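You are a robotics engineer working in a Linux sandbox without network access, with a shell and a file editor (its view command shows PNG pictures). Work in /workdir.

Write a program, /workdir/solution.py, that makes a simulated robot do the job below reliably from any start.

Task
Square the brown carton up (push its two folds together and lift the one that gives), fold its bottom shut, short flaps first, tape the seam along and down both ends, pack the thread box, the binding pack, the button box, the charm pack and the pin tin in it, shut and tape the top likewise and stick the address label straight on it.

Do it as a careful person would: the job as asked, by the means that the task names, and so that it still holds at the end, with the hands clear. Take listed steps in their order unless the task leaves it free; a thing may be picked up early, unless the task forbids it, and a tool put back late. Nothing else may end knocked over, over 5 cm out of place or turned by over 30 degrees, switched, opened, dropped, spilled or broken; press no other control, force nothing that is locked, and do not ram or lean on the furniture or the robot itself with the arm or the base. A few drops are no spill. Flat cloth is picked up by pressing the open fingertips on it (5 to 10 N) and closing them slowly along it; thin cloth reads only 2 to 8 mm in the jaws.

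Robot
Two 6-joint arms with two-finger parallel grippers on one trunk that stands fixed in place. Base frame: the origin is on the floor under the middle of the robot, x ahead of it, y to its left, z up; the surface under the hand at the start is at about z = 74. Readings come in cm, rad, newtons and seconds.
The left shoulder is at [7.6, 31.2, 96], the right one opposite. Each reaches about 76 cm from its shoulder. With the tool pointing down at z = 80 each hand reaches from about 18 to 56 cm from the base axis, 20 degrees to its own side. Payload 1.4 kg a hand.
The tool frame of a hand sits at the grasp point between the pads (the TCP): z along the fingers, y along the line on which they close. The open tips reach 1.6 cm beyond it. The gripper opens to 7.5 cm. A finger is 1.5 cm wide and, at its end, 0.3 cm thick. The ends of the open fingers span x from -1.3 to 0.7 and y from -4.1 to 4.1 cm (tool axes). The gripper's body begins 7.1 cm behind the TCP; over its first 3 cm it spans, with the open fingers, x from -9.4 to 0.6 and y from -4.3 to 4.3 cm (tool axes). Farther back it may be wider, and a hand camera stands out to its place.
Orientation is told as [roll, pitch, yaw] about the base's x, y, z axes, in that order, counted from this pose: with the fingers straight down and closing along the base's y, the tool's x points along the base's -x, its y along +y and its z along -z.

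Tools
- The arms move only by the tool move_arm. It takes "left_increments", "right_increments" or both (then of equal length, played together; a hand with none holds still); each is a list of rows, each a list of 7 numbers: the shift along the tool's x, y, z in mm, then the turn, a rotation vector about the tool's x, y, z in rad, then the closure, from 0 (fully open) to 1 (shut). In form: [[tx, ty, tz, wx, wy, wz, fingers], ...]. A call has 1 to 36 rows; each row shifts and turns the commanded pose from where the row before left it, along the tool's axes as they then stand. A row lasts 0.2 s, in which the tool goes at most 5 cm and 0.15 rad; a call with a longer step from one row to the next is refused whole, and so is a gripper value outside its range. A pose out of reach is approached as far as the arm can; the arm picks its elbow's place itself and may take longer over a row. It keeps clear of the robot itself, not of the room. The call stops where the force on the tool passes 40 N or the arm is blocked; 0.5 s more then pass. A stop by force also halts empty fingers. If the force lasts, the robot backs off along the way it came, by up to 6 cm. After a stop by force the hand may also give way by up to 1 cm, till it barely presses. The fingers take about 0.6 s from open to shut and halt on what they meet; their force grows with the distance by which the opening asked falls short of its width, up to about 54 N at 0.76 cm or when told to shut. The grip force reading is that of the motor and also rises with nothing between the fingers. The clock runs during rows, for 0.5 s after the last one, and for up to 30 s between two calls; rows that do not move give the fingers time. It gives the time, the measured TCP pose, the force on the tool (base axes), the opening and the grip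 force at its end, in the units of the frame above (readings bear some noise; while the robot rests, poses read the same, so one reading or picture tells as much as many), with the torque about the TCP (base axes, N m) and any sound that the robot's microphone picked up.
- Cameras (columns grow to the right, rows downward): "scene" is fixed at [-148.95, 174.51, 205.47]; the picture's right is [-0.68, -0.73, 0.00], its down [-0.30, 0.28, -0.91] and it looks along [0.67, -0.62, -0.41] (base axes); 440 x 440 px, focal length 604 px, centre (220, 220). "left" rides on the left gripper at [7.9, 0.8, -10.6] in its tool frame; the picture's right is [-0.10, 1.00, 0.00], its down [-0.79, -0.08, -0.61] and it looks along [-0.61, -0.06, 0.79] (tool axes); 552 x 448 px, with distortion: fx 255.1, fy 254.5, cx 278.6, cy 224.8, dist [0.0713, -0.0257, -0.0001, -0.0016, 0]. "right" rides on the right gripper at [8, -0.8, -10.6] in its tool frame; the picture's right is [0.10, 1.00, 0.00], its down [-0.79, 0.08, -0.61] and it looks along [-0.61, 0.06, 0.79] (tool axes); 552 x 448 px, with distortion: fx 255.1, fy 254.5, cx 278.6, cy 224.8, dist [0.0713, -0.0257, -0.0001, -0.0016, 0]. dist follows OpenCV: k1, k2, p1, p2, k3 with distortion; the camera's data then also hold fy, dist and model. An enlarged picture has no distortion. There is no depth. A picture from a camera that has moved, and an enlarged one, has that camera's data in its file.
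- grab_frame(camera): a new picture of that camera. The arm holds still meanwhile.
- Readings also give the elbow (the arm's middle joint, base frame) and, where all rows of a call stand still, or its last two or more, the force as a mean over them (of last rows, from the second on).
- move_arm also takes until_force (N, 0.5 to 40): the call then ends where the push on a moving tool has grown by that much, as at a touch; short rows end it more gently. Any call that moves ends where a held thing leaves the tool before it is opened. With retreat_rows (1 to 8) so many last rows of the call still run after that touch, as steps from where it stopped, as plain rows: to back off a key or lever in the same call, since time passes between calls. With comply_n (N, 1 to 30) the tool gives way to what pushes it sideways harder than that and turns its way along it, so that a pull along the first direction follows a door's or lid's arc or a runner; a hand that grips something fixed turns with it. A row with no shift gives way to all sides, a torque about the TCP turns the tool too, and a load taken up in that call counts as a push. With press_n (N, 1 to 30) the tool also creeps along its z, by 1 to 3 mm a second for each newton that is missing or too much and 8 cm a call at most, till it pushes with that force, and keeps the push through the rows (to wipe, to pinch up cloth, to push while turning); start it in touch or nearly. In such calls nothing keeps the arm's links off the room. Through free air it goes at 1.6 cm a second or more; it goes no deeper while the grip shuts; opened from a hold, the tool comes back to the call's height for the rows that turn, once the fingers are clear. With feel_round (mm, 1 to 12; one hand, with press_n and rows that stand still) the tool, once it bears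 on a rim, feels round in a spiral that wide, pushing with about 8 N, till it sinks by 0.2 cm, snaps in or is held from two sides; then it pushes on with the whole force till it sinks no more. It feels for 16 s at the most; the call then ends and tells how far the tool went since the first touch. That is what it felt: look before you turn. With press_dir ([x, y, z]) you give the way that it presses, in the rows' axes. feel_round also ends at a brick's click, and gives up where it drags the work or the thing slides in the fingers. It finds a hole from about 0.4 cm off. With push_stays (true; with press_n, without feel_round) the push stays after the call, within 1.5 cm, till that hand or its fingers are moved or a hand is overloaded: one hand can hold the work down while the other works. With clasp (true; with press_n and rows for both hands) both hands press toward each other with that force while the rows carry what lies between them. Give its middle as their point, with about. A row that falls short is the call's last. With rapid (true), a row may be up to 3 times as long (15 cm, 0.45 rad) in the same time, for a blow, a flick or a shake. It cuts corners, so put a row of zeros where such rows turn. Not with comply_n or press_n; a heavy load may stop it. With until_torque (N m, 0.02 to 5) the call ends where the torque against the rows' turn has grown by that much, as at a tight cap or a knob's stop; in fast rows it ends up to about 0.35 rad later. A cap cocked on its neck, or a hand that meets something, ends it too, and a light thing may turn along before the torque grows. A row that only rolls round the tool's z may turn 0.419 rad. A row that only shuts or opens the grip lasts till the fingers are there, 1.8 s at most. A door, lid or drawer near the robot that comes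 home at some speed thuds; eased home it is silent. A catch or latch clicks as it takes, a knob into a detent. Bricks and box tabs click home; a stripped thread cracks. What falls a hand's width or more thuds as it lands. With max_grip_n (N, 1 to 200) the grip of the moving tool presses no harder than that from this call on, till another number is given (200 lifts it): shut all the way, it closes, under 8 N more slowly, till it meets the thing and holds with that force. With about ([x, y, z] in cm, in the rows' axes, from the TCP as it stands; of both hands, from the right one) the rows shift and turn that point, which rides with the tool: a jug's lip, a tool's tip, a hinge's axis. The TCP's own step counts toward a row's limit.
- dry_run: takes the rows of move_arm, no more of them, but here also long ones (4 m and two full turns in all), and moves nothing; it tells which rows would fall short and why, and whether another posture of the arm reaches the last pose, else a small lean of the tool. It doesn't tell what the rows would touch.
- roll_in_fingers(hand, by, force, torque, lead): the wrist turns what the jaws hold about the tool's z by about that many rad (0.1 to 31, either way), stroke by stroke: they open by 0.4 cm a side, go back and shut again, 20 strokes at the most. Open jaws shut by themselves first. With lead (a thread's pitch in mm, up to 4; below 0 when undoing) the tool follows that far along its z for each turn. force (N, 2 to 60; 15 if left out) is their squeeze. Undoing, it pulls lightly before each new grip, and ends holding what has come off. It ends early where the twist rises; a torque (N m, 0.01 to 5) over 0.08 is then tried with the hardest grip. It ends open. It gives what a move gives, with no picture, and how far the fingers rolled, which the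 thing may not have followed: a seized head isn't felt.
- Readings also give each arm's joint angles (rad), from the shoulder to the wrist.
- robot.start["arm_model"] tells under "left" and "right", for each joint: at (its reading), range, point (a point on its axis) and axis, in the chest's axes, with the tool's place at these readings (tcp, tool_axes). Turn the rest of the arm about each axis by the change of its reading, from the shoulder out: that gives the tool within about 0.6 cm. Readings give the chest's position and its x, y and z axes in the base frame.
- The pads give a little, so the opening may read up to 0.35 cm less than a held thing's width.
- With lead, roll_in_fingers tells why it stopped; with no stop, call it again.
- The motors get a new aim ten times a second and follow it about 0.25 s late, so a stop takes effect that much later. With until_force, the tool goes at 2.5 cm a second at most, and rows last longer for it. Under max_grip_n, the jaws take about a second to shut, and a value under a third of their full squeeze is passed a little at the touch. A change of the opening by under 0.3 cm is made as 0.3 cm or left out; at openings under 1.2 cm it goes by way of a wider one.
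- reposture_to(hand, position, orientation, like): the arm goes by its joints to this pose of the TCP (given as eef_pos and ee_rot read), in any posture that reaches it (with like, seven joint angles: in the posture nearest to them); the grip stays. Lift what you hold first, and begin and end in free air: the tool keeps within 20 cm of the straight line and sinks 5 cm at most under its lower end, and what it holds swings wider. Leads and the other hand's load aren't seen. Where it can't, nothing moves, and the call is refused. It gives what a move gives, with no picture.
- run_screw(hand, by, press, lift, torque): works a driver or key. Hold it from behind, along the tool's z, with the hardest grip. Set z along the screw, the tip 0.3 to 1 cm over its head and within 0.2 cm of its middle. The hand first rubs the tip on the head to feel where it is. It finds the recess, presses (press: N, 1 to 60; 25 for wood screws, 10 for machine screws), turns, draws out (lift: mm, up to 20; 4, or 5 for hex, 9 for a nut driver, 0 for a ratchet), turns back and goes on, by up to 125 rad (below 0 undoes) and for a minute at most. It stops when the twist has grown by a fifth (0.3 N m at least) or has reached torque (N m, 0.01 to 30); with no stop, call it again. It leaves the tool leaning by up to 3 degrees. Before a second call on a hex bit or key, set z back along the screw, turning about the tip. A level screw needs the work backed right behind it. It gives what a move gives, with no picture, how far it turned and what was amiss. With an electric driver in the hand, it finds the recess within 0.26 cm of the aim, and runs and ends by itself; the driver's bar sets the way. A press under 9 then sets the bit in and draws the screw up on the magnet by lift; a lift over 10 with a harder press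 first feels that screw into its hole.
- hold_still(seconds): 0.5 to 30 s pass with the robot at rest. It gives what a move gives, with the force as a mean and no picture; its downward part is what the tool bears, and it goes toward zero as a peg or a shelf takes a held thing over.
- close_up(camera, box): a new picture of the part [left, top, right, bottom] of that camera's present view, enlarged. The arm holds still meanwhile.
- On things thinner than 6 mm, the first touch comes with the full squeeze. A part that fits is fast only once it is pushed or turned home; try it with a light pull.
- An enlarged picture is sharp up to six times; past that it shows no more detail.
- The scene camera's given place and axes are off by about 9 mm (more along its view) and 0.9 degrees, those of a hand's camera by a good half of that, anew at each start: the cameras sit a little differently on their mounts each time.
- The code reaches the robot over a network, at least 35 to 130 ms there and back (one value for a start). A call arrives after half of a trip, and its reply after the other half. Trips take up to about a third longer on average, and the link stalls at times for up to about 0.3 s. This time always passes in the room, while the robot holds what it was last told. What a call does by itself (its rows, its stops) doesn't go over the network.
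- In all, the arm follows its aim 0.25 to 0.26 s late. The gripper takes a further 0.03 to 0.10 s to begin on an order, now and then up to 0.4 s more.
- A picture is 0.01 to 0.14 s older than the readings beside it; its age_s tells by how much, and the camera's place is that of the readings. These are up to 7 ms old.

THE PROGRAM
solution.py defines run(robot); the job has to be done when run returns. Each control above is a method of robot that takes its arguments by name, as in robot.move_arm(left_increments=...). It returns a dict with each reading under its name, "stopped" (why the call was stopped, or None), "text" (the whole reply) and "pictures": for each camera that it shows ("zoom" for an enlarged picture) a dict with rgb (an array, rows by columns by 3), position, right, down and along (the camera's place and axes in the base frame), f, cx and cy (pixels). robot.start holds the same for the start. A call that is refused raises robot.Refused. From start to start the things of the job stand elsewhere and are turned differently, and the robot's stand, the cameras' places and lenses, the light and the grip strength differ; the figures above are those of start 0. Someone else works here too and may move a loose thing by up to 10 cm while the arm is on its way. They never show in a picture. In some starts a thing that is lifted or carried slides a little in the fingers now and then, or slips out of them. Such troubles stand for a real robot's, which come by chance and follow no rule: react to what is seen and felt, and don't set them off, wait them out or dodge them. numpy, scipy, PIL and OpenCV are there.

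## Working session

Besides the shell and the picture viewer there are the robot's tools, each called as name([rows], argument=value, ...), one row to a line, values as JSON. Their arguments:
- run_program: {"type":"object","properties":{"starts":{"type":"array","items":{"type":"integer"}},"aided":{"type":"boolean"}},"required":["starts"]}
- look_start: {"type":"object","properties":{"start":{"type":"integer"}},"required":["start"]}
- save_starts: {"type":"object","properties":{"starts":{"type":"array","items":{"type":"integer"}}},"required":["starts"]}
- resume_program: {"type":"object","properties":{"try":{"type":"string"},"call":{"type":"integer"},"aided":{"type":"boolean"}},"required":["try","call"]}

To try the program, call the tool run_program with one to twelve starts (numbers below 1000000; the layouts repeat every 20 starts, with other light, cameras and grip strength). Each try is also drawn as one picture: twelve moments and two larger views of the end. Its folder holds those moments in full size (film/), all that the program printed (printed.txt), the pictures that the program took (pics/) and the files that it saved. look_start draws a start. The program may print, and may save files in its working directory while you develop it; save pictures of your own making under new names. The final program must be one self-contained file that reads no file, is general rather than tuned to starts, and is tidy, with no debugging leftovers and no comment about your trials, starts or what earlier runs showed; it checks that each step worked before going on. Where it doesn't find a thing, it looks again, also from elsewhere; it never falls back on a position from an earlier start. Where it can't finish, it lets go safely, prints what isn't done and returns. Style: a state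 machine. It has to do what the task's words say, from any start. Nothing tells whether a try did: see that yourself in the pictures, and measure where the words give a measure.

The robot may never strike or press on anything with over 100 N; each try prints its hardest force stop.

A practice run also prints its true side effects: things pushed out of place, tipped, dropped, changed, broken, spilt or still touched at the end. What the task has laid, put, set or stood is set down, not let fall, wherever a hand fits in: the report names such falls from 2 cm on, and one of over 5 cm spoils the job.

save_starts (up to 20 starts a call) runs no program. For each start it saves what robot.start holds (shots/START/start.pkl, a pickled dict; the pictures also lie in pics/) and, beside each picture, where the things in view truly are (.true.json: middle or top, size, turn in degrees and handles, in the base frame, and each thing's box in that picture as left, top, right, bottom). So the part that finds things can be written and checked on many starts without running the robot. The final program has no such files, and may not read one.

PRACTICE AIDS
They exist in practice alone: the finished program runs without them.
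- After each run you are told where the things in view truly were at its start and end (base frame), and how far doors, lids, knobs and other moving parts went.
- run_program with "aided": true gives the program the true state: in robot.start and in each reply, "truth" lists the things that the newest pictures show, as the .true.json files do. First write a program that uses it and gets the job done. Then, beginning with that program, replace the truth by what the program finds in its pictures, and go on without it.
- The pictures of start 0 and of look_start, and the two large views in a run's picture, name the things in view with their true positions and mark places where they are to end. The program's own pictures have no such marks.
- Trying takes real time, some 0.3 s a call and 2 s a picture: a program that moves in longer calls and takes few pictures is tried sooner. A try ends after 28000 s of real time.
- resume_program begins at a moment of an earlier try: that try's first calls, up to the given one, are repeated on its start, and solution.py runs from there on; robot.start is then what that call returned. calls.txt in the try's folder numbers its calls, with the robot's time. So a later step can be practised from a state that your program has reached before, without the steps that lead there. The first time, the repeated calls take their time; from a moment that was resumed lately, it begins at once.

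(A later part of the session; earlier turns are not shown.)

```bash
cd /workdir && cat exp/common.py
```

```text
SURVEY=[(33,28,96,0,0,0),(38,16,92,-45,5,10),(46,22,93,-70,15,-10),(45,36,89,-10,5,-20),(36,42,88,50,15,10),(30,32,90,60,25,-20),(32,20,95,10,0,-10)]
def setup(robot):
    rig=Rig(Spy(robot)); rig.scene_pic=robot.start['pictures']['scene']; views=[]
    for x,y,z,yaw,pitch,roll in SURVEY:
        rig.move({a:pose((x,y*a.side-(8 if a.side<0 else 0),z),hand_axes(yaw*a.side,pitch,roll*a.side)) for a in rig.arms},speed=22,spin=40)
        if not DRY: views+=[rig.look(a) for a in rig.arms]
    print('cal',rig.calibration.solve(views),rig.calibration.mat,[np.degrees(a.offsets) for a in rig.arms])
    for a in rig.arms: a.goal=a.now()
    rig.things={'feeder':[block(np.eye(4),(13,12,7.6),(62,-31,77.8))],'items':[block(np.eye(4),(23,20,3.7),(47,21,75.85))],'gun':[block(np.eye(4),(30.7,12.5,5.8),(44.9,-47,76.9))]}
    return rig
def see(rig,tag,centre=None,size=24):
    shot(rig,tag,centre,size); state(rig,tag)
def brief(rig,tag,centre=None,size=24):
    shot(rig,tag,centre,size); T=things(rig); s=f'[{rig.robot.n} t={rig.robot.last["time_s"]}] {tag}:'
    for n in ('brown carton','red tape gun'):
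        if n in T: s+=f' {n.split()[-1]} {T[n]["centre"]} yaw {T[n]["yaw"]} tilt {T[n]["tilt"]};'
    s+=' '+' '.join(''.join(w[0] for w in n.split()[2:])+'='+str(int(t['now'])) for n,t in sorted(T.items()) if 'now' in t)
    for a in rig.arms:
        d=a.now(); s+=f' |{a.name[0]} e{(d[:3,3]-a.goal[:3,3]).round(1)} F{a.force.round(0)} o{a.opening}'
    print(s)
def snap(rig,arm,tag):
    if DRY: return
    v=rig.look(arm); SHOT[0]+=1; os.makedirs('h',exist_ok=True); cv2.imwrite(f'h/{SHOT[0]:02d}_{tag}.png',v.rgb[...,::-1]); return v
def zoom(rig,arm,tag,point,size):
    if DRY: return
    v=snap(rig,arm,tag); uv=v.project(np.array(point,float)); h=max(40,v.focal[0]*size/np.linalg.norm(point-v.eye)); uv=np.clip(uv,h,v.size-h)
    z=View(rig.robot.close_up(camera=arm.name,box=[int(uv[0]-h),int(uv[1]-h),int(uv[0]+h),int(uv[1]+h)])['pictures']['zoom'])
    z.camera=v.camera@inverse(v.told)@z.told
    cv2.imwrite(f'h/{SHOT[0]:02d}_{tag}_z.png',z.rgb[...,::-1]); keep(z,tag+'_z'); keep(v,tag); return z
def keep(v,tag):
    os.makedirs('k',exist_ok=True); pickle.dump({k:x for k,x in v.__dict__.items() if k!='arm'},open(f'k/{tag}.pkl','wb'))
def hands(rig): return ' '.join(f'{a.name[0]}:{a.now()[:3,3]}' for a in rig.arms)
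def true_frame(rig,guess):
    """frame of the carton from the truth, with the axes nearest to the guess's"""
    if DRY: return guess
    if 'brown carton' not in things(rig):
        a,b=(np.array(things(rig)['brown carton %s wall'%w]['centre']) for w in('left','right')); h=np.degrees(np.arctan2(*(a-b)[1::-1])); return flat_pose(*(a+b)/2,heading(guess)+wrap(h-heading(guess),180))
    T=things(rig)['brown carton']; c=np.array(T['centre']); u=about(Z,T['yaw'])@X; best=None
    for sg in(1,-1):
        n=about(u,sg*T['tilt'])@Z; A=np.array([u,n,np.cross(u,n)]).T
        for F in(np.eye(3),np.diag([1.,-1,-1]),np.diag([-1.,-1,1]),np.diag([-1.,1,-1])):
            K=pose(c+8.175*n,A@F); d=gap(K,guess); d=d[0]+10*d[1]
            if best is None or d<best[0]: best=(d,K)
    return best[1]
def square(rig):
    L,R=rig.arms
    aL=hand_axes(0,0,-45);aR=hand_axes(0,0,0);tl=(-.1,0,1.6);tr=(-.1,0,0.6);x=39.5
    rig.move({L:[Way(tool_at((x,5,80),aL,tl),0),tool_at((x,4.3,74.2),aL,tl)],R:[Way(tool_at((x,-37.5,84),aR,tl),0),tool_at((x,-37.5,74.2),aR,tl)]})
    def at(th,f,roll=0,steep=None,tr=tr):
        t=np.radians(th);fold=np.array([x,-20.2-15.9*np.cos(t),74.4+15.9*np.sin(t)]);left=np.array([x,3.2,74.2]);d=unit(fold-left)
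        dr=d if steep is None else np.array([0,-np.cos(np.radians(steep)),np.sin(np.radians(steep))])
        return {L:Way(tool_at(left,aL,tl),push=d*(1,1,0)*f-Z*2,point=tl),R:Way(tool_at(fold,hand_axes(0,min(th*.27,-roll,33),roll),tr),push=-dr*f,point=tr)}
    rig.move(together([at(th,f,tr=(-.1,0,1.1)) for th,f in((2,3),(5,16),(8,20),(12,18),(20,13))]),speed=4,spin=10)
    rig.move(together([at(th,f,r) for th,f,r in((30,9,0),(45,6,-10),(60,5,-20),(75,4,-30),(90,4,-40))]+[at(97,6,-45,70)]),speed=6,spin=20)
    rig.move({L:[shifted(L.goal,(0,5,6)),shifted(L.goal,(0,22,16))]})
    rig.move({R:[at(th,f,r,80)[R] for th,f,r in((105,6,-45),(120,5,-40),(135,4,-35))]},speed=6,spin=20); rig.robot.hold_still(seconds=6)
    rig.move({R:[at(th,f,-40,80)[R] for th,f in((120,1),(100,0),(85,0))]},speed=6,spin=20)
    rig.move({R:shifted(R.goal,(0,-5,6))})
A=(41,-9,88)
def clasp(rig,fr,f,across,clear=0,along=34):
    return {arm:touch(fr,(arm.side*(11.85+clear-.03*f),0,0),lean_axes(fr,along*arm.side,across,-90),(-arm.side*f,0,0),0) for arm in rig.arms}
def flip(rig,a,b,foot,peak,f=7,tag='',s0=48,s1=-18):
    """a, b: level frames whose origin is the middle of the clasp at the start and the end; foot: how far the landing edge lies before b"""
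    rig.go(clasp(rig,a,0,s0,2.5)); rig.things.pop('carton')
    rig.move(together([clasp(rig,a,0,s0),clasp(rig,a,f,s0)]),speed=5)
    def arc(t):
        h=b[2,3]-TABLE; t=np.radians(t); return b@pose((0,h*np.sin(t)+foot*(1-np.cos(t)),h*(np.cos(t)-1)+foot*np.sin(t)+.2))
    over=arc(20); over[2,3]=peak
    rig.move(together([clasp(rig,shifted(a,2*Z),f,s0),clasp(rig,over,f,s1+25),clasp(rig,over,f,s1)]),speed=7,spin=20,rest=2)
    if tag: brief(rig,tag,b[:3,3],28)
    rig.move(together([clasp(rig,arc(20),f,s1),clasp(rig,arc(10),f,s1+3),clasp(rig,arc(0),f*.8,s1+6),clasp(rig,b,0,s1+6),clasp(rig,b,0,s1+8,2)]),speed=4)
def flip1(rig):
    K=true_frame(rig,pose((39.5,-8.5,82.4),np.array([Y,-Z,-X]).T)); a=level(K)@pose((0,3.4,0)); rig.things['carton']=carton_blocks(K)
    flip(rig,a,flat_pose(A[0],A[1],90.5,A[2]),8.35,94,tag='hang')
    return true_frame(rig,flat_pose(A[0],A[1],87.1,A[2]))
def carry(rig,K,to,blocks,f=12):
    rig.things['carton']=blocks; a=level(K)@pose((0,0,2)); b=flat_pose(to[0],to[1],a[2,3],to[2])
    rig.go(clasp(rig,a,0,42,2.5)); rig.things.pop('carton')
    rig.move(together([clasp(rig,*p) for p in((a,0,42,0),(a,f,42,0),(shifted(a,Z),f,42,0),(shifted(b,Z),f,42,0),(shifted(b,-.2*Z),f/2,42,0),(b,0,42,0),(b,0,42,2))]),speed=5,spin=15)
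    return true_frame(rig,b@pose((0,0,-2)))
def couple(rig,K,to,blocks,z=-2):
    a=level(K); b=flat_pose(to[0],to[1],a[2,3],to[2]); sg=np.sign(wrap(heading(b)-heading(a)))
    def at(fr,clear,f=0): return {arm:touch(fr,(arm.side*(12.1+clear),arm.side*sg*5.5,z),lean_axes(fr,33*arm.side,0 if arm.side>0 else 42,-90),(-arm.side*f,0,0),0) for arm in rig.arms}
    rig.things['carton']=blocks; rig.go(at(a,2.5)); rig.things.pop('carton')
    rig.move(together([at(a,0)]+[at(between(a,b,s),0,1.5) for s in(.25,.5,.75,1)]+[at(b,2.5)]),speed=5,spin=15)
    return true_frame(rig,b)
def flap_point(out,ang,r,off=.4):
    short=abs(out[0])>.5; hinge,half=(SHORT_HINGE,11.675) if short else (LONG_HINGE,8.175); a=np.radians(ang)
    return out*(half-r*np.sin(a)+off*np.cos(a))+Z*(hinge+r*np.cos(a)+off*np.sin(a))
def flap_force(out,ang,r,share=1):
    M=28 if abs(out[0])>.5 else 42; a=np.radians(ang)
    return -(out*np.cos(a)+Z*np.sin(a))*M/r*min(1,ang/15+.1)*share
SHORT_LEAN={1:((38,-5,-91),(21,-1,-92),(16,-1,-93),(15,-2,-92)),-1:((-10,25,-55),(-10,17,-87),(-4,3,-86),(0,-2,-89))}
def on_short(K,side,ang,off=.4,share=1):
    KN=(0,55,92,142); lean=[np.interp(ang,KN,c) for c in np.array(SHORT_LEAN[side]).T]; out=side*X; r=np.interp(ang,KN,(6.5,6.3,5.3,4.1)); y=np.interp(ang,KN,(3,3.2,3.8,4.7))
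    return touch(K,flap_point(out,ang,r,off)+y*Y,lean_axes(K,*lean),flap_force(out,ang,r,share),0)
def shorts(rig,K,log=False,under=0,most=144):
    L,R=rig.arms; at=lambda *a: {x:on_short(K,x.side,*a) for x in rig.arms}
    rig.things['carton']=carton_blocks(K,0,0,under); rig.go(at(0,2.5,0)); rig.things.pop('carton')
    for g in((0,10,22),(45,68),(88,105),(125,most,most)):
        rig.insist([at(a) for a in g],most=3,tries=1,speed=6)
        if log: brief(rig,f'sh{g[-1]}',K[:3,3],28)
    rig.robot.hold_still(seconds=6)
    rig.move(together([at(115,.4,.4),at(88,.4,0),at(80,3,0)]),speed=8)
    if log: brief(rig,'shorts',K[:3,3],28)
def longs(rig,K,log=False,under=0):
    L,R=rig.arms; P={L:((26,-40,148),(24,2,148)),R:((2,32,-162),(0,5,-162))}; STOP={L:(22,-35,148),R:(10,44,155)}
    st=((0,6.8),(8,6.8),(18,6.8),(30,6.8),(45,6.7),(60,6.6),(75,6.3),(91,5.9))
    for mover,stopper,s,h,other in((L,R,0,LONG_HINGE+3.5,0),(R,L,0,4.2,52)):
        out=-mover.side*Y
        def at(ang,r,off=.4,share=1):
            f=flap_force(out,ang,r,share); a=np.radians(ang); f=f-.3*np.linalg.norm(f)*np.cos(a)*(Z*np.cos(a)-out*np.sin(a))
            return touch(K,flap_point(out,ang,r,off)+s*X,lean_axes(K,*mix(*P[mover],ang/90)),f,0)
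        def stop(off,f): return touch(K,-out*(WIDTH/2+.25+off)+s*X+h*Z,lean_axes(K,*STOP[stopper]),out*f-.2*f*Z,0)
        b=carton_blocks(K,85,0,under); b[3]=flap_block(K,-Y,Z,other,22.7); rig.things['carton']=b
        rig.go({mover:at(0,6.8,2,0),stopper:stop(2,0)}); rig.things.pop('carton')
        steps=[{mover:at(a,r),stopper:stop(0,-flap_force(out,a,r)@out*.85)} for a,r in st]
        if log>1:
            m0=rig.move
            def mv(*a,**k): r=m0(*a,**k); brief(rig,'f%s'%mover.name[0],K[:3,3],28) if rig.robot.n%3==0 else print('     ',[(x.miss().round(1),x.push.round(1)) for x in rig.arms]); return r
            rig.move=mv
        rig.insist(steps,speed=6)
        if log>1: rig.move=m0
        rig.robot.hold_still(seconds=3)
        rig.move({stopper:stop(2,0),mover:[at(*p) for p in((70,6,.4,.3),(50,6,.4,0),(45,6,3,0))]},speed=8)
        if log: brief(rig,'longs',K[:3,3],28)
def true_gun(rig,guess):
    if DRY: return guess
    rig.look(rig.right); t=things(rig).get('red tape gun'); print('gun',t and (t['centre'],t['yaw'])); return flat_pose(*t['centre'],t['yaw']) if t else guess
def take_gun(rig,G,grip):
    R=rig.right; rig.things['gun']=gun_blocks(G); g=G@grip
    rig.go({R:Way(g@pose((0,0,-6)),4.5)}); rig.move({R:g},speed=8); rig.grip({R:0}); rig.things.pop('gun')
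    R.load=(GUN_WEIGHT,apply(inverse(grip),GUN_BALANCE)); R.cargo=carried(inverse(grip),GUN_SPHERES); R.flex=FLEX+np.radians([0,0,0,0,0,1.5])
    rig.move({R:shifted(g,5*Z)},speed=6)
def lay_gun(rig,G,grip):
    R=rig.right; g=G@grip
    rig.go({R:shifted(g,4*Z)},speed=18); rig.move({R:shifted(g,.1*Z)},speed=4); R.load=None; R.flex=FLEX; R.cargo=np.zeros((0,4)); rig.move({R:g}); rig.grip({R:4.5})
    rig.move({R:g@pose((0,0,-6))}); rig.things['gun']=gun_blocks(G)
HOME=flat_pose(44.9,-47,76.9,0); PARK=flat_pose(38,-55,76.9,40)
def straddle(rig,K,s,along=25):
    L=rig.left; ax=lean_axes(K,along,0,180)
    rig.go({L:touch(K,(s,0,LID+8),ax,opening=7.5)})
    rig.move({L:[touch(K,(s,0,LID+h),ax,(0,0,-f),o) for h,f,o in((4,0,7.5),(3,8,7),(1.5,14,6),(.3,20,5))]},speed=4)
def roll(K,s,h,tilt,fs=0,fz=0): return Way(gun_over(K,s,h,tilt)@BACKHAND,None,K[:3,:3]@(fs,0,fz),apply(inverse(BACKHAND),ROLLER))
def by_flap(rig,K,to,blocks,far=13.1,log=False):
    L=rig.left; grip=pose((3,-8.175,LONG_HINGE+6),lean_axes(np.eye(4),55,0,180)); lying=K[2,2]<.5
    edge=K@pose((0,8.35,-far)); tipped=lambda t: edge@pose(axes=about(X,t))@inverse(edge)@K
    t0=22 if lying else 0; ax=(tipped(t0)@grip)[:3,:3]; at=lambda t: pose((tipped(t)@grip)[:3,3],ax)
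    rig.things['carton']=blocks; rig.go({L:Way(at(0)@pose((0,0,-5.5)),4)}); rig.things.pop('carton')
    rig.move({L:at(0)},speed=6)
    if log: brief(rig,'around',K[:3,3],28)
    if lying: rig.move({L:[Way(at(t),o) for t,o in((0,2.4),(8,1.9),(16,1.3),(22,1.2))]},speed=6)
    rig.grip({L:0}); a=tipped(t0); L.load=(1.3,apply(inverse(grip),(0,0,0)))
    if log: brief(rig,'pinched',K[:3,3],28)
    def on(s,lift):
        F=between(a,to,s); F[2,3]=TABLE+far*abs(F[2,2])+8.35*abs(F[2,1])+lift; return F@grip
    rig.move({L:[on(0,1.5)]+[on(s,2) for s in(.25,.5,.75,1)]},speed=8,spin=22,rest=2)
    if log: brief(rig,'hang',K[:3,3],28)
    rig.move({L:on(1,0)},speed=3); L.load=None; rig.grip({L:3.5}); rig.move({L:[on(1,0)@pose((0,0,-5.5)),Way(shifted(on(1,0)@pose((0,0,-6.5)),4*Z),0)]})
    shot(rig,'set',to[:3,3],28); return true_frame(rig,to)
A=(40,-9.5,90)
def roller(rig,K): return apply(inverse(K)@rig.right.now()@inverse(BACKHAND),ROLLER)
def run_roller(rig,K,steps,normal=None,force=0,extra=None,log=True):
    R=rig.right; extra=np.zeros(3) if extra is None else extra
    for s,h,tilt in steps:
        w=roll(K,s,h,tilt); way=unit(apply(w.tool,w.point)-apply(R.goal,w.point)+1e-9)
        n=np.zeros(3) if normal is None else K[:3,:3]@normal
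        for _ in range(3):
            r=rig.move({R:Way(w.tool,None,n*force+extra,w.point)},speed=4,spin=20); miss=R.miss(); miss-=n*(n@miss); behind=miss@way
            extra=extra+.7*R.effort(miss-way*min(behind,0)*.5); extra/=max(1,np.linalg.norm(extra)/6)
            if log: print('    roll',np.round((s,h,tilt),1),roller(rig,K).round(1),'extra',(K[:3,:3].T@extra).round(1),'F',(K[:3,:3].T@R.force).round(0),R.opening)
            if np.linalg.norm(miss)>3: raise Trouble('roller off')
            if behind<.5: break
    return extra
def tape(rig,K,log=True):
    L,R=rig.arms; E=LENGTH/2+1.2; T=LID+1.2; c=K[:3,3]+5*Z; b=lambda t,c=c,s=20: log and brief(rig,t,c,s)
    if 'carton' in rig.things: rig.go({R:roll(K,-E-2.5,LID-6.5,96)},speed=15); rig.things.pop('carton'); checkpoint(rig,'before',K=K)
    rig.move({R:[roll(K,-E,LID-6.5,96),roll(K,-E,LID-6.5,96,7)]},speed=3,rest=3); print('wall',roller(rig,K))
    x=run_roller(rig,K,[(-E,LID-h,96) for h in(4.5,2.5,1.2)],X,7,1.5*Z)
    x=run_roller(rig,K,[(-E,LID-.9,96)],X,1,x)
    x=run_roller(rig,K,[(-E,T,95),(-9.8,T,92)],None,0,x*.5); b('corner')
    x=run_roller(rig,K,[(-9,T,90),(-7,T,88),(-4.5,T,84)],-Z,11,x*(1,1,0)); b('top'); checkpoint(rig,'top',K=K)
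    rig.move({L:[Way(L.goal),shifted(L.goal,K[:3,:3]@(3,-3,4))]},speed=6)
    ax=lean_axes(K,16,-47,173); rig.go({L:touch(K,(1.8,-6.3,LID+3),ax,opening=0)}); rig.move({L:[touch(K,(1.8,-6.3,LID+.4),ax,(0,0,-f)) for f in(0,18)]},speed=4)
    x=run_roller(rig,K,[(-1.5,T,76),(1.5,T,68),(4.5,T,59),(7.5,T,51),(10,T,45)],-Z,9,K[:3,:3]@(1.3,0,0)); b('near')
    x=run_roller(rig,K,[(10.6,T,45)],-Z,1,x*.5)
    x=run_roller(rig,K,[(E+.5,T-.2,43),(E+.5,LID-.8,42)],None,0,x); c=apply(K,(E,0,0))
    x=run_roller(rig,K,[(E,LID-h,42) for h in(2,4.2,6.4)],-X,6,-1.5*Z); b('down',c,14)
    for t in(47,52,57,62,67,72):
        reach=max(1.2,-(apply(gun_over(np.eye(4),0,0,t),(13,-2.6,0)))[0])
        w=roll(K,LENGTH/2+reach,LID-6.4,t,-6); w.push=w.push+x; r=rig.move({R:w},speed=3,spin=15); print(t,roller(rig,K))
        if 'snap' in r['text']: break
    rig.move({R:roll(K,E+4,LID-6,58)},speed=3); b('off',c,14)
    rig.move({L:[Way(L.goal),shifted(L.goal,(0,5,6))]},speed=6); b('end'); checkpoint(rig,'end',K=K)
def eye_pose(rig,arm,eye,target,spin=0):
    """tool pose whose camera sits at eye and looks at target"""
    best=None
    along=unit([-.3,-.06*arm.side,.95]); d=unit(np.array(target,float)-eye)
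    for sp in range(0,360,10):
        A=Rotation.align_vectors([d],[along])[0].as_matrix(); A=about(d,sp)@A; T=tool_at(eye,A,(8,.8*arm.side,-10.6)); m=min(arm.solve(T)[1]*10,rig.clearance(arm,T,0)/2)
        if best is None or m>best[0]: best=(m,T)
    print('eye',best[0]); return best[1]

def tumble(rig,K,log=True,f=8):
    L,R=rig.arms; a=K@pose((0,5,.8)); b=flat_pose(41.5,-8.5,TABLE+13.35,90); foot=13.9
    def at(fr,f,al,ar,clear=0): return {arm:touch(fr,(arm.side*(11.85+clear),0,0),lean_axes(fr,along*arm.side,across,-90),(-arm.side*f,0,0),0) for arm,along,across in((L,30,al),(R,22,ar))}
    def arc(t):
        h=13.35; t=np.radians(t); return b@pose((0,h*np.sin(t)+foot*(1-np.cos(t)),h*(np.cos(t)-1)+foot*np.sin(t)+.2))
    rig.things['carton']=carton_blocks(K,90,90); rig.go(at(a,0,30,42,2.5)); rig.things.pop('carton')
    rig.move(together([at(a,0,30,42),at(a,f,30,42)]),speed=5); c=b[:3,3]
    if log: brief(rig,'clasp',c,28)
    over=arc(22); over[2,3]=94.5; mid=between(a,over,.5); mid[2,3]=94.3
    rig.move(together([at(shifted(a,3*Z),f,30,42),at(mid,f,25,30)]),speed=7,spin=20,rest=2)
    if log: brief(rig,'mid',c,28)
    rig.move(together([at(over,f,10,10),at(over,f,-12,-12)]),speed=7,spin=20,rest=2)
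    if log: brief(rig,'hang',c,28)
    rig.move(together([at(arc(t),g,s,s) for t,g,s in((25,f,-12),(12,f,-12),(0,f*.8,-10))]),speed=4)
    if log: brief(rig,'landed',c,28)
    rig.move(together([at(b,0,-10,-10),at(b,0,-5,-5,2.5)]),speed=4)
    shot(rig,'laid',c,28)
    return true_frame(rig,pose((40.7,-8.5,82.35),np.array([Y,-Z,-X]).T))
TOPS=(42.8,-7.2,150)
GOODS={'thread box':((9.2,5,3.1),(-.2,3.3,0),3.6,16,-3.2),'binding pack':((9.5,4.5,2),(0,-3.3,0),3.8,16,-2.4),'button box':((6.8,4.2,2.6),(-7.4,-3.3,0),-.9,34,None),'charm pack':((5.6,5.6,2.4),(-1.6,-3,2),2.2,16,None),'pin tin':((5.4,5.4,2.3),(-7,3.1,0),0,35,None)}
NOM={'thread box':(56,25),'binding pack':(47,25),'button box':(38,26),'charm pack':(53,14.3),'pin tin':(41,14.5)}
ENTRY=((18.5,34,-5.3,0),(12.5,28,-6,0),(10,27,-5.9,0),(7.5,27,-5.5,.3))
def fits(s): return np.interp(s,(-8.2,-7.2,-6.45,-5.2,-3.75),(42,38,33,25,16))
def where(rig,K,tag):
    if DRY: return
    L=rig.left; snap(rig,L,tag); T=things(rig); print('   ',tag,'tip',apply(inverse(K)@L.now(),FINGERTIP).round(1),L.force,{m.split()[0]:(apply(inverse(K),T[m]['centre']).round(1).tolist(),round(wrap(T[m]['yaw']-heading(K),180)),T[m]['tilt']) for m in GOODS if m in T and T[m]['centre'][1]<6}, T.get('brown carton',{}).get('centre'))
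def pack(rig,K,log=True):
    L=rig.left; rig.things['items']=[block(np.eye(4),(26,20,.6),(47,20.5,74.3))]
    I={n:flat_pose(*NOM[n],74.6+GOODS[n][0][2]/2,-90) for n in GOODS}
    for n in GOODS: rig.things[n]=[block(I[n],GOODS[n][0])]
    floor=TABLE+2*CARD-K[2,3]
    for n,(size,slot,ahead,pitch,shove) in GOODS.items():
        rig.go({L:Way(pose((I[n][0,3]-5,I[n][1,3]+4,88),hand_axes(-50,15,0)),7.5)})
        if not DRY:
            snap(rig,L,'find'); t=things(rig)[n]; I[n]=flat_pose(*t['centre'],t['yaw'] if n!='pin tin' else -90); print(n,t['centre'],t['yaw']); rig.things[n]=[block(I[n],size)]
        grip=tool_at((ahead,0,.45-size[2]/2+.45*np.sin(np.radians(pitch))),hand_axes(0,pitch,0),FINGERTIP); F=I[n]
        lean=0 if F[0,3]<50 else 8
        g=F@pose(axes=about(X,lean))@grip; g=shifted(g,Z*3.9*np.sin(np.radians(lean))*.6)
        rig.go({L:Way(shifted(g,7*Z),7.5)}); rig.things.pop(n); rig.move({L:g},speed=7); rig.grip({L:0},max_grip_n=30); print(n,'opening',L.opening,rig.robot.last.get('left_grasp_force'))
        half=np.array(size)/2; L.cargo=carried(inverse(grip),np.array([(a*(half[0]-1),b*(half[1]-1),1-half[2],1) for a in(-1,0,1) for b in(-1,1)]))
        rig.move({L:shifted(g,6*Z)},speed=8); roll=14*np.sign(slot[1])
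        def inside(h,p,s,sh,o=None): return touch(K,(s,sh*slot[1],floor+h),K[:3,:3]@about(X,roll*sh)@hand_axes(180,p,0),opening=o)
        rig.go({L:inside(22,40,-5,0)})
        end=K@pose((slot[0],slot[1],floor+slot[2]+half[2]+half[1]*np.sin(np.radians(14))),about(X,roll)@about(Z,180))@grip
        up=shifted(end,(3.6-slot[2])*Z)
        rig.move({L:[inside(*e) for e in ENTRY]+[up]},speed=8,spin=25,rest=1)
        if log>1: where(rig,K,'up'); print('      planned',apply(inverse(K)@L.now()@inverse(grip),(0,0,0)))
        rig.move({L:end},speed=5,rest=1)
        if log>1: where(rig,K,'end')
        w=size[1]+.9; rig.grip({L:w}); L.cargo=np.zeros((0,4))
        if log>1: where(rig,K,'open')
        if shove:
            h=size[2]-1.2; rig.move({L:[up,inside(h+2.4,fits(-6),-6,.9,3.5),inside(h+2.4,fits(-8),-8,.9,2)]},speed=7)
            rig.move({L:inside(h,fits(-8),-8,1)},speed=5)
            if log>1: where(rig,K,'back')
            rig.move({L:[inside(h,fits(s),s,1) for s in(-6,shove-1.4)]},speed=4,rest=1); up=shifted(L.goal,2.5*Z)
        rig.move({L:[up]+[inside(*e,3.5) for e in ENTRY[::-1]]+[inside(22,40,-5,0)]},speed=10,spin=25)
        if log: where(rig,K,n.split()[0])
    rig.move({L:Way(L.goal,0)},max_grip_n=200)
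def watch(rig,K,blocks,tag,arms=None):
    rig.things['carton']=blocks; z=106 if K[2,3]>84 else 101; arms=arms or rig.arms
    rig.go({a:Way(pose((33,-8.5+15.5*a.side,z),hand_axes(-52*a.side,25,0)),None if len(a.cargo) else 7.5) for a in arms})
    if DRY: return K
    T={}
    for a in arms: v=snap(rig,a,tag+a.name[0]); T.update(things(rig)); v.truth=things(rig); v.guess=K; keep(v,'%02d_%s%s'%(SHOT[0],tag,a.name[0]))
    rig.robot.truth=list(T.values()); K=true_frame(rig,K); print(tag,K[:3,3],heading(K),' '.join(''.join(w[0] for w in n.split()[2:])+'='+str(int(t['now'])) for n,t in sorted(T.items()) if 'now' in t)); return K
def close_top(rig,K):
    L,R=rig.arms
    K=level(watch(rig,K,carton_blocks(K,0,0,90),'packed'))
    shorts(rig,K,False,under=90); K=level(watch(rig,K,carton_blocks(K,85,0,90),'shorts')); checkpoint(rig,'shorts',K=K); longs(rig,K,True,90)
    K=level(watch(rig,K,carton_blocks(K,90,50,90),'longs')); rig.things['carton']=carton_blocks(K,90,50,90); take_gun(rig,PARK,BACKHAND)
    straddle(rig,K,6,30); rig.things['carton']=carton_blocks(K,90,90,90); brief(rig,'straddle',K[:3,3],28)
    K=level(true_frame(rig,K)); tape(rig,K); K=level(true_frame(rig,K)); rig.things['carton']=carton_blocks(K,90,90,90)
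    rig.go({L:rest_pose(L)}); lay_gun(rig,PARK,BACKHAND); K=level(watch(rig,K,carton_blocks(K,90,90,90),'closed')); checkpoint(rig,'closed',K=K); return K
```

```bash
cd /workdir && cat src/10_base.py src/20_arm.py src/25_space.py
```

```text
"""Squares up a flat carton, tapes its bottom, packs it, tapes its top and labels it.

Lengths are in cm, forces in N, angles in degrees where a name says so and else in rad.
Poses are 4 x 4 matrices in the base frame.
"""
from functools import lru_cache

import cv2
import numpy as np
from scipy import ndimage
from scipy.optimize import least_squares
from scipy.spatial.distance import cdist
from scipy.spatial.transform import Rotation

TABLE = 74.0                       # height of the mat
SQUARE = 2.54                      # side of a square of the mat's grid
X, Y, Z = np.eye(3)
DOWN = np.diag([-1.0, 1.0, -1.0])  # tool axes with the fingers straight down
JAW = 7.5                          # widest opening
TIP = 1.6                          # how far the fingertips reach beyond the TCP
FINGERTIP = np.array([-0.3, 0.0, TIP])


class Trouble(Exception):
    """A step did not come out as it should."""


# ---------------------------------------------------------------- geometry

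def unit(v):
    v = np.asarray(v, float)
    return v / np.linalg.norm(v, axis=-1, keepdims=True)


def turn(vector):
    """Rotation matrix of a rotation vector."""
    return cv2.Rodrigues(np.asarray(vector, float))[0]


def turn_vector(matrix):
    return Rotation.from_matrix(matrix).as_rotvec()


def about(axis, degrees):
    return turn(np.asarray(axis, float) * np.radians(degrees))


def pose(position=(0, 0, 0), axes=np.eye(3)):
    matrix = np.eye(4)
    matrix[:3, :3] = axes
    matrix[:3, 3] = position
    return matrix


def inverse(matrix):
    return pose(-matrix[:3, :3].T @ matrix[:3, 3], matrix[:3, :3].T)


def apply(matrix, points):
    return np.asarray(points, float) @ matrix[:3, :3].T + matrix[:3, 3]


def shifted(matrix, offset):
    return pose(matrix[:3, 3] + offset, matrix[:3, :3])


def mix(a, b, share):
    return np.asarray(a, float) * (1 - share) + np.asarray(b, float) * share


def between(a, b, share, point=(0, 0, 0)):
    """The pose that lies a share of the way from a to b, if one of its points goes straight."""
    rotation = a[:3, :3] @ turn(share * turn_vector(a[:3, :3].T @ b[:3, :3]))
    return tool_at(mix(apply(a, point), apply(b, point), share), rotation, point)


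def gap(a, b):
    """Distance and angle between two poses."""
    return (np.linalg.norm(a[:3, 3] - b[:3, 3]),
            np.linalg.norm(turn_vector(a[:3, :3].T @ b[:3, :3])))


def flat_pose(x, y, z, yaw):
    return pose((x, y, z), about(Z, yaw))


def heading(matrix):
    """Direction of a pose's x axis in degrees."""
    return np.degrees(np.arctan2(matrix[1, 0], matrix[0, 0]))


def wrap(value, period=360.0):
    return (value + period / 2) % period - period / 2


def hand_axes(yaw=0.0, pitch=0.0, roll=0.0):
    """Fingers down, leant to the left by roll and forward by pitch, then turned by yaw."""
    return about(Z, yaw) @ about(Y, -pitch) @ about(X, roll) @ DOWN


def tool_at(point, axes, tool_point=(0, 0, 0)):
    """The tool pose that brings a point of the tool to a point of the room."""
    return pose(np.asarray(point, float) - axes @ np.asarray(tool_point, float), axes)


def nearest_rotation(matrix):
    u, _, vt = np.linalg.svd(matrix)
    return u @ vt


# ---------------------------------------------------------------- one arm

JOINTS = [0, 1, 3, 4, 5, 6]                                 # the readings that are real joints
STIFFNESS = np.array([80.0, 80.0, 80.0, 10.0, 10.0, 10.0])  # of the motors, N m / rad
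FLEX = np.radians([0.0, 0.05, 0.1, 0.35, 0.5, 0.0])         # bending that no reading shows, per N m
LINK_MASS = np.array([0.3, 1.3, 0.9, 0.4, 0.4, 0.65])
UPPER_ARM, FOREARM, FOREARM_KINK, WRIST = 26.4, 25.22, 0.2402, 7.39
LEAST_BEND = 0.25                                           # keeps the elbow short of straight
WRIST_TO_TCP = np.array([4.4, 0.0, 16.66])


class Arm:
    """Kinematics of one arm, with the errors of its joint readings and of its camera's mount."""

    def __init__(self, name, start):
        model = start["arm_model"][name]
        chest = np.array(start["chest position"], float)
        self.name = name
        self.side = 1 if name == "left" else -1
        self.home_angles = np.array(model["at"])[JOINTS]
        self.limits = np.array(model["range"])[JOINTS]
        self.limits[2, 0] = FOREARM_KINK + LEAST_BEND
        self.points = np.array(model["point"])[JOINTS] + chest
        self.axes = unit(np.array(model["axis"])[JOINTS])
        self.home = pose(np.array(model["tcp"]) + chest, nearest_rotation(np.array(model["tool_axes"]).T))
        self.base = np.array([*self.points[0, :2], self.points[1, 2]])
        self.offsets = np.zeros(6)
        self.mount = np.zeros(6)
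        self.load = None               # weight (N) and centre (tool frame) of what the hand carries
        self.cargo = np.zeros((0, 4))  # spheres that cover it
        self.flex = FLEX
        self.push, self.point = np.zeros(3), FINGERTIP
        self.take(start)
        self.command = self.read
        self.goal = self.now()
        self.closure = float(np.clip(1 - self.opening / JAW, 0, 1))

    def take(self, reply):
        name = self.name
        self.angles = np.array(reply[name + "_joint angles"])[JOINTS]
        axes = Rotation.from_euler("xyz", reply[name + "_ee_rot"]).as_matrix() @ DOWN
        self.read = pose(reply[name + "_eef_pos"], axes)
        self.opening = reply[name + "_opening"]
        self.force = np.array(reply.get(name + "_mean force", reply[name + "_wrist_force"]))

    def chain(self, angles):
        """Tool pose, and a point and the direction of each joint's axis."""
        moved = np.eye(4)
        points, axes = [], []
        for point, axis, change in zip(self.points, self.axes, angles - self.home_angles):
            points.append(apply(moved, point))
            axes.append(moved[:3, :3] @ axis)
            rotation = turn(axis * change)
            moved = moved @ pose(point - rotation @ point, rotation)
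        return moved @ self.home, np.array(points), np.array(axes)

    def solve(self, tool):
        """Joint angles for a tool pose, and their least distance from a limit (below 0: out of reach)."""
        wrist = apply(tool, -WRIST_TO_TCP) - self.base
        azimuth = np.arctan2(wrist[1], wrist[0])
        axes = turn(-azimuth * Z) @ tool[:3, :3]
        lean = np.arcsin(np.clip(axes[1, 2], -1, 1))
        dip = wrap(np.arctan2(axes[0, 2], axes[2, 2]) - 2.4, 2 * np.pi) + 2.4
        out = np.hypot(wrist[0], wrist[1]) - 2.0 - WRIST * np.sin(dip)
        up = wrist[2] - WRIST * np.cos(dip)
        cosine = (out ** 2 + up ** 2 - UPPER_ARM ** 2 - FOREARM ** 2) / (2 * UPPER_ARM * FOREARM)
        bend = np.arccos(np.clip(cosine, -1, np.cos(LEAST_BEND)))
        shoulder = np.arctan2(out, up) - np.arctan2(FOREARM * np.sin(bend), UPPER_ARM + FOREARM * np.cos(bend))
        elbow = bend + FOREARM_KINK
        rest = (turn((dip - np.pi) * Y) @ turn(lean * X) @ DOWN).T @ axes
        angles = np.array([-self.side * azimuth, shoulder, elbow, dip - shoulder - elbow,
                           np.pi / 2 + self.side * lean, -self.side * np.arctan2(rest[1, 0], rest[0, 0])])
        angles[2] -= max(cosine - np.cos(LEAST_BEND), 0) / np.sin(LEAST_BEND)
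        read = angles - self.offsets
        return angles, min(np.min(read - self.limits[:, 0]), np.min(self.limits[:, 1] - read))

    def within(self, angles, margin):
        """The nearest true joint angles whose readings keep a margin from their limits."""
        return np.clip(angles - self.offsets, *(self.limits + (margin, -margin)).T) + self.offsets

    @staticmethod
    def torques(points, axes, at, force):
        return np.einsum("ij,ij->i", axes, np.cross(at - points, force)) / 100

    def load_torques(self, tool, points, axes):
        if self.load is None:
            return np.zeros(6)
        weight, centre = self.load
        return self.torques(points, axes, apply(tool, centre), -weight * Z)

    def sag(self, tool, points, axes):
        """How far each joint bends under the arm's own weight and its load."""
        centres = [points[0], points[1:3].mean(0), points[2:4].mean(0), points[4], points[5],
                   apply(tool, (-4, 0, -8))]
        total = self.load_torques(tool, points, axes)
        for link, (mass, centre) in enumerate(zip(LINK_MASS, centres)):
            total[:link + 1] += self.torques(points, axes, centre, -9.81 * mass * Z)[:link + 1]
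        return self.flex * total

    def changed(self, tool, angles, change):
        """The tool pose after a small change of the joint angles."""
        return self.chain(angles + change)[0] @ inverse(self.chain(angles)[0]) @ tool

    def now(self):
        """Where the tool truly is."""
        tool, points, axes = self.chain(self.angles)
        pushing = self.torques(points, axes, apply(tool, self.point), self.push)
        bent = self.sag(tool, points, axes) - self.flex * pushing / 2
        return self.changed(self.read, self.angles, self.offsets + bent)

    def effort(self, shift):
        """The further push that would shift the working point so."""
        tool, points, axes = self.chain(self.angles)
        levers = np.cross(axes, apply(tool, self.point) - points)
        give = levers.T @ (levers * (1 / STIFFNESS + self.flex)[:, None]) / 100
        return np.linalg.solve(give, shift)

    def miss(self):
        return apply(self.goal, self.point) - apply(self.now(), self.point)

    def eased(self, tool, point, margin=0.06):
        """A pose turned about one of its points as little as keeps the joints a margin from their limits."""
        at = apply(tool, point)
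        for _ in range(8):
            angles = self.solve(tool)[0]
            excess = self.within(angles, margin) - angles
            bound = np.abs(excess) > 2e-3
            if not bound.any():
                break
            tried = [self.solve(tool_at(at, turn(0.005 * axis) @ tool[:3, :3], point))[0] for axis in (X, Y, Z)]
            step = np.linalg.lstsq((tried - angles).T[bound] / 0.005, excess[bound], rcond=0.02)[0]
            tool = tool_at(at, turn(step / max(1, np.linalg.norm(step) / 0.1)) @ tool[:3, :3], point)
        return tool

    def aim(self, tool, force, point):
        """The command under which the tool rests at a pose while one of its points pushes with a force."""
        tool = self.eased(tool, point)
        angles, room = self.solve(tool)
        if room < 0:
            raise Trouble("the %s hand cannot reach %s" % (self.name, tool[:3, 3].round(1)))
        reached, points, axes = self.chain(angles)
        pushing = self.torques(points, axes, apply(reached, point), force)
        change = (pushing - self.load_torques(reached, points, axes)) / STIFFNESS
        change += self.flex * pushing - self.sag(reached, points, axes)
        return self.changed(tool, angles, self.within(angles + change, 0.015) - self.offsets - angles)



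# ---------------------------------------------------------------- room to move

def beads(start, end, radius, count):
    """A row of spheres (x, y, z, radius)."""
    return np.c_[np.linspace(start, end, count), np.full(count, radius)]


def carried(matrix, spheres):
    return np.c_[apply(matrix, spheres[:, :3]), spheres[:, 3]]


def block(frame, size, centre=(0, 0, 0)):
    """A box: its pose and half its size."""
    return frame @ pose(centre), np.asarray(size, float) / 2


@lru_cache(maxsize=None)
def hand_spheres(side, opening):
    rows = [beads((-4.4, 0, -12), (-4.4, 0, -17), 3.1, 3), beads((-1, 0, -13), (6, 0.6 * side, -11), 0.6, 3),
            [(8.9, 0.8 * side, -11.6, 2.1)]]
    rows += [beads((-7.8, y, -8.0), (-1.0, y, -8.0), 1.6, 3) for y in (-2.7, 0, 2.7)]
    rows += [beads((x, y, -6.8), (x, y, -8.6), 0.4, 2) for x in (-9, 0.2) for y in (-3.9, 3.9)]
    for up, front, thickness in ((0.3, -1.2, 0.3), (1.6, -2, 0.55), (3.4, -3.5, 1), (5.2, -5.4, 1.6), (7, -9.4, 2.5)):
        for sign in (-1, 1):
            y = sign * (opening / 2 + thickness - 0.3)
            rows.append(beads((0.3, y, TIP - up), (front + 0.3, y, TIP - up), 0.3, 2 + int(-front / 2.5)))
    return np.vstack(rows)


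def body(arm, tool, opening):
    """Spheres that cover an arm and what it carries, or None where it cannot take the pose."""
    angles, room = arm.solve(tool)
    if room < 0.02:
        return None
    outward = turn(-arm.side * angles[0] * Z) @ X
    upper, fore, ahead = (outward * np.sin(dip) + Z * np.cos(dip) for dip in np.cumsum(angles[1:4]))
    across = np.cross(Z, outward)
    back = np.cross(ahead, across)
    elbow = arm.base + 2 * outward + UPPER_ARM * upper
    knuckle = apply(tool, -WRIST_TO_TCP)
    wrist = knuckle - WRIST * ahead
    hand = np.vstack([hand_spheres(arm.side, round(opening, 1)), arm.cargo])
    return np.vstack([carried(tool, hand), beads(knuckle + 4 * back, knuckle + 6.5 * back, 3.2, 2),
                      beads(wrist, wrist + 4 * back + 3 * ahead, 3.4, 2), beads(wrist - 23 * fore, wrist, 3.8, 7),
                      beads(elbow - 1.5 * across, elbow + 1.5 * across, 4.4, 2),
                      beads(elbow, (elbow + arm.base) / 2, 4.0, 4)])


def distance_to_blocks(spheres, blocks):
    frames, halves = np.array([b[0] for b in blocks]), np.array([b[1] for b in blocks])
    beyond = np.abs((spheres[None, :, :3] - frames[:, None, :3, 3]) @ frames[:, :3, :3]) - halves[:, None]
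    outside = np.linalg.norm(np.maximum(beyond, 0), axis=2) + np.minimum(beyond.max(2), 0)
    return (outside - spheres[:, 3]).min()


def distance_between(a, b):
    return (cdist(a[:, :3], b[:, :3]) - a[:, 3:] - b[:, 3]).min()


FURNITURE = [block(np.eye(4), (80, 200, 20), (63, 0, TABLE - 10)),              # table
             block(np.eye(4), (34, 80, 20), (0, 0, 76)),                        # stand that bears the arms
             block(np.eye(4), (10, 10, 80), (0, 0, 130)),                       # mast
             block(pose((66, 0, TABLE), about(Y, 20)), (20, 44, 34), (10, 0, 17))]  # instruction board
```

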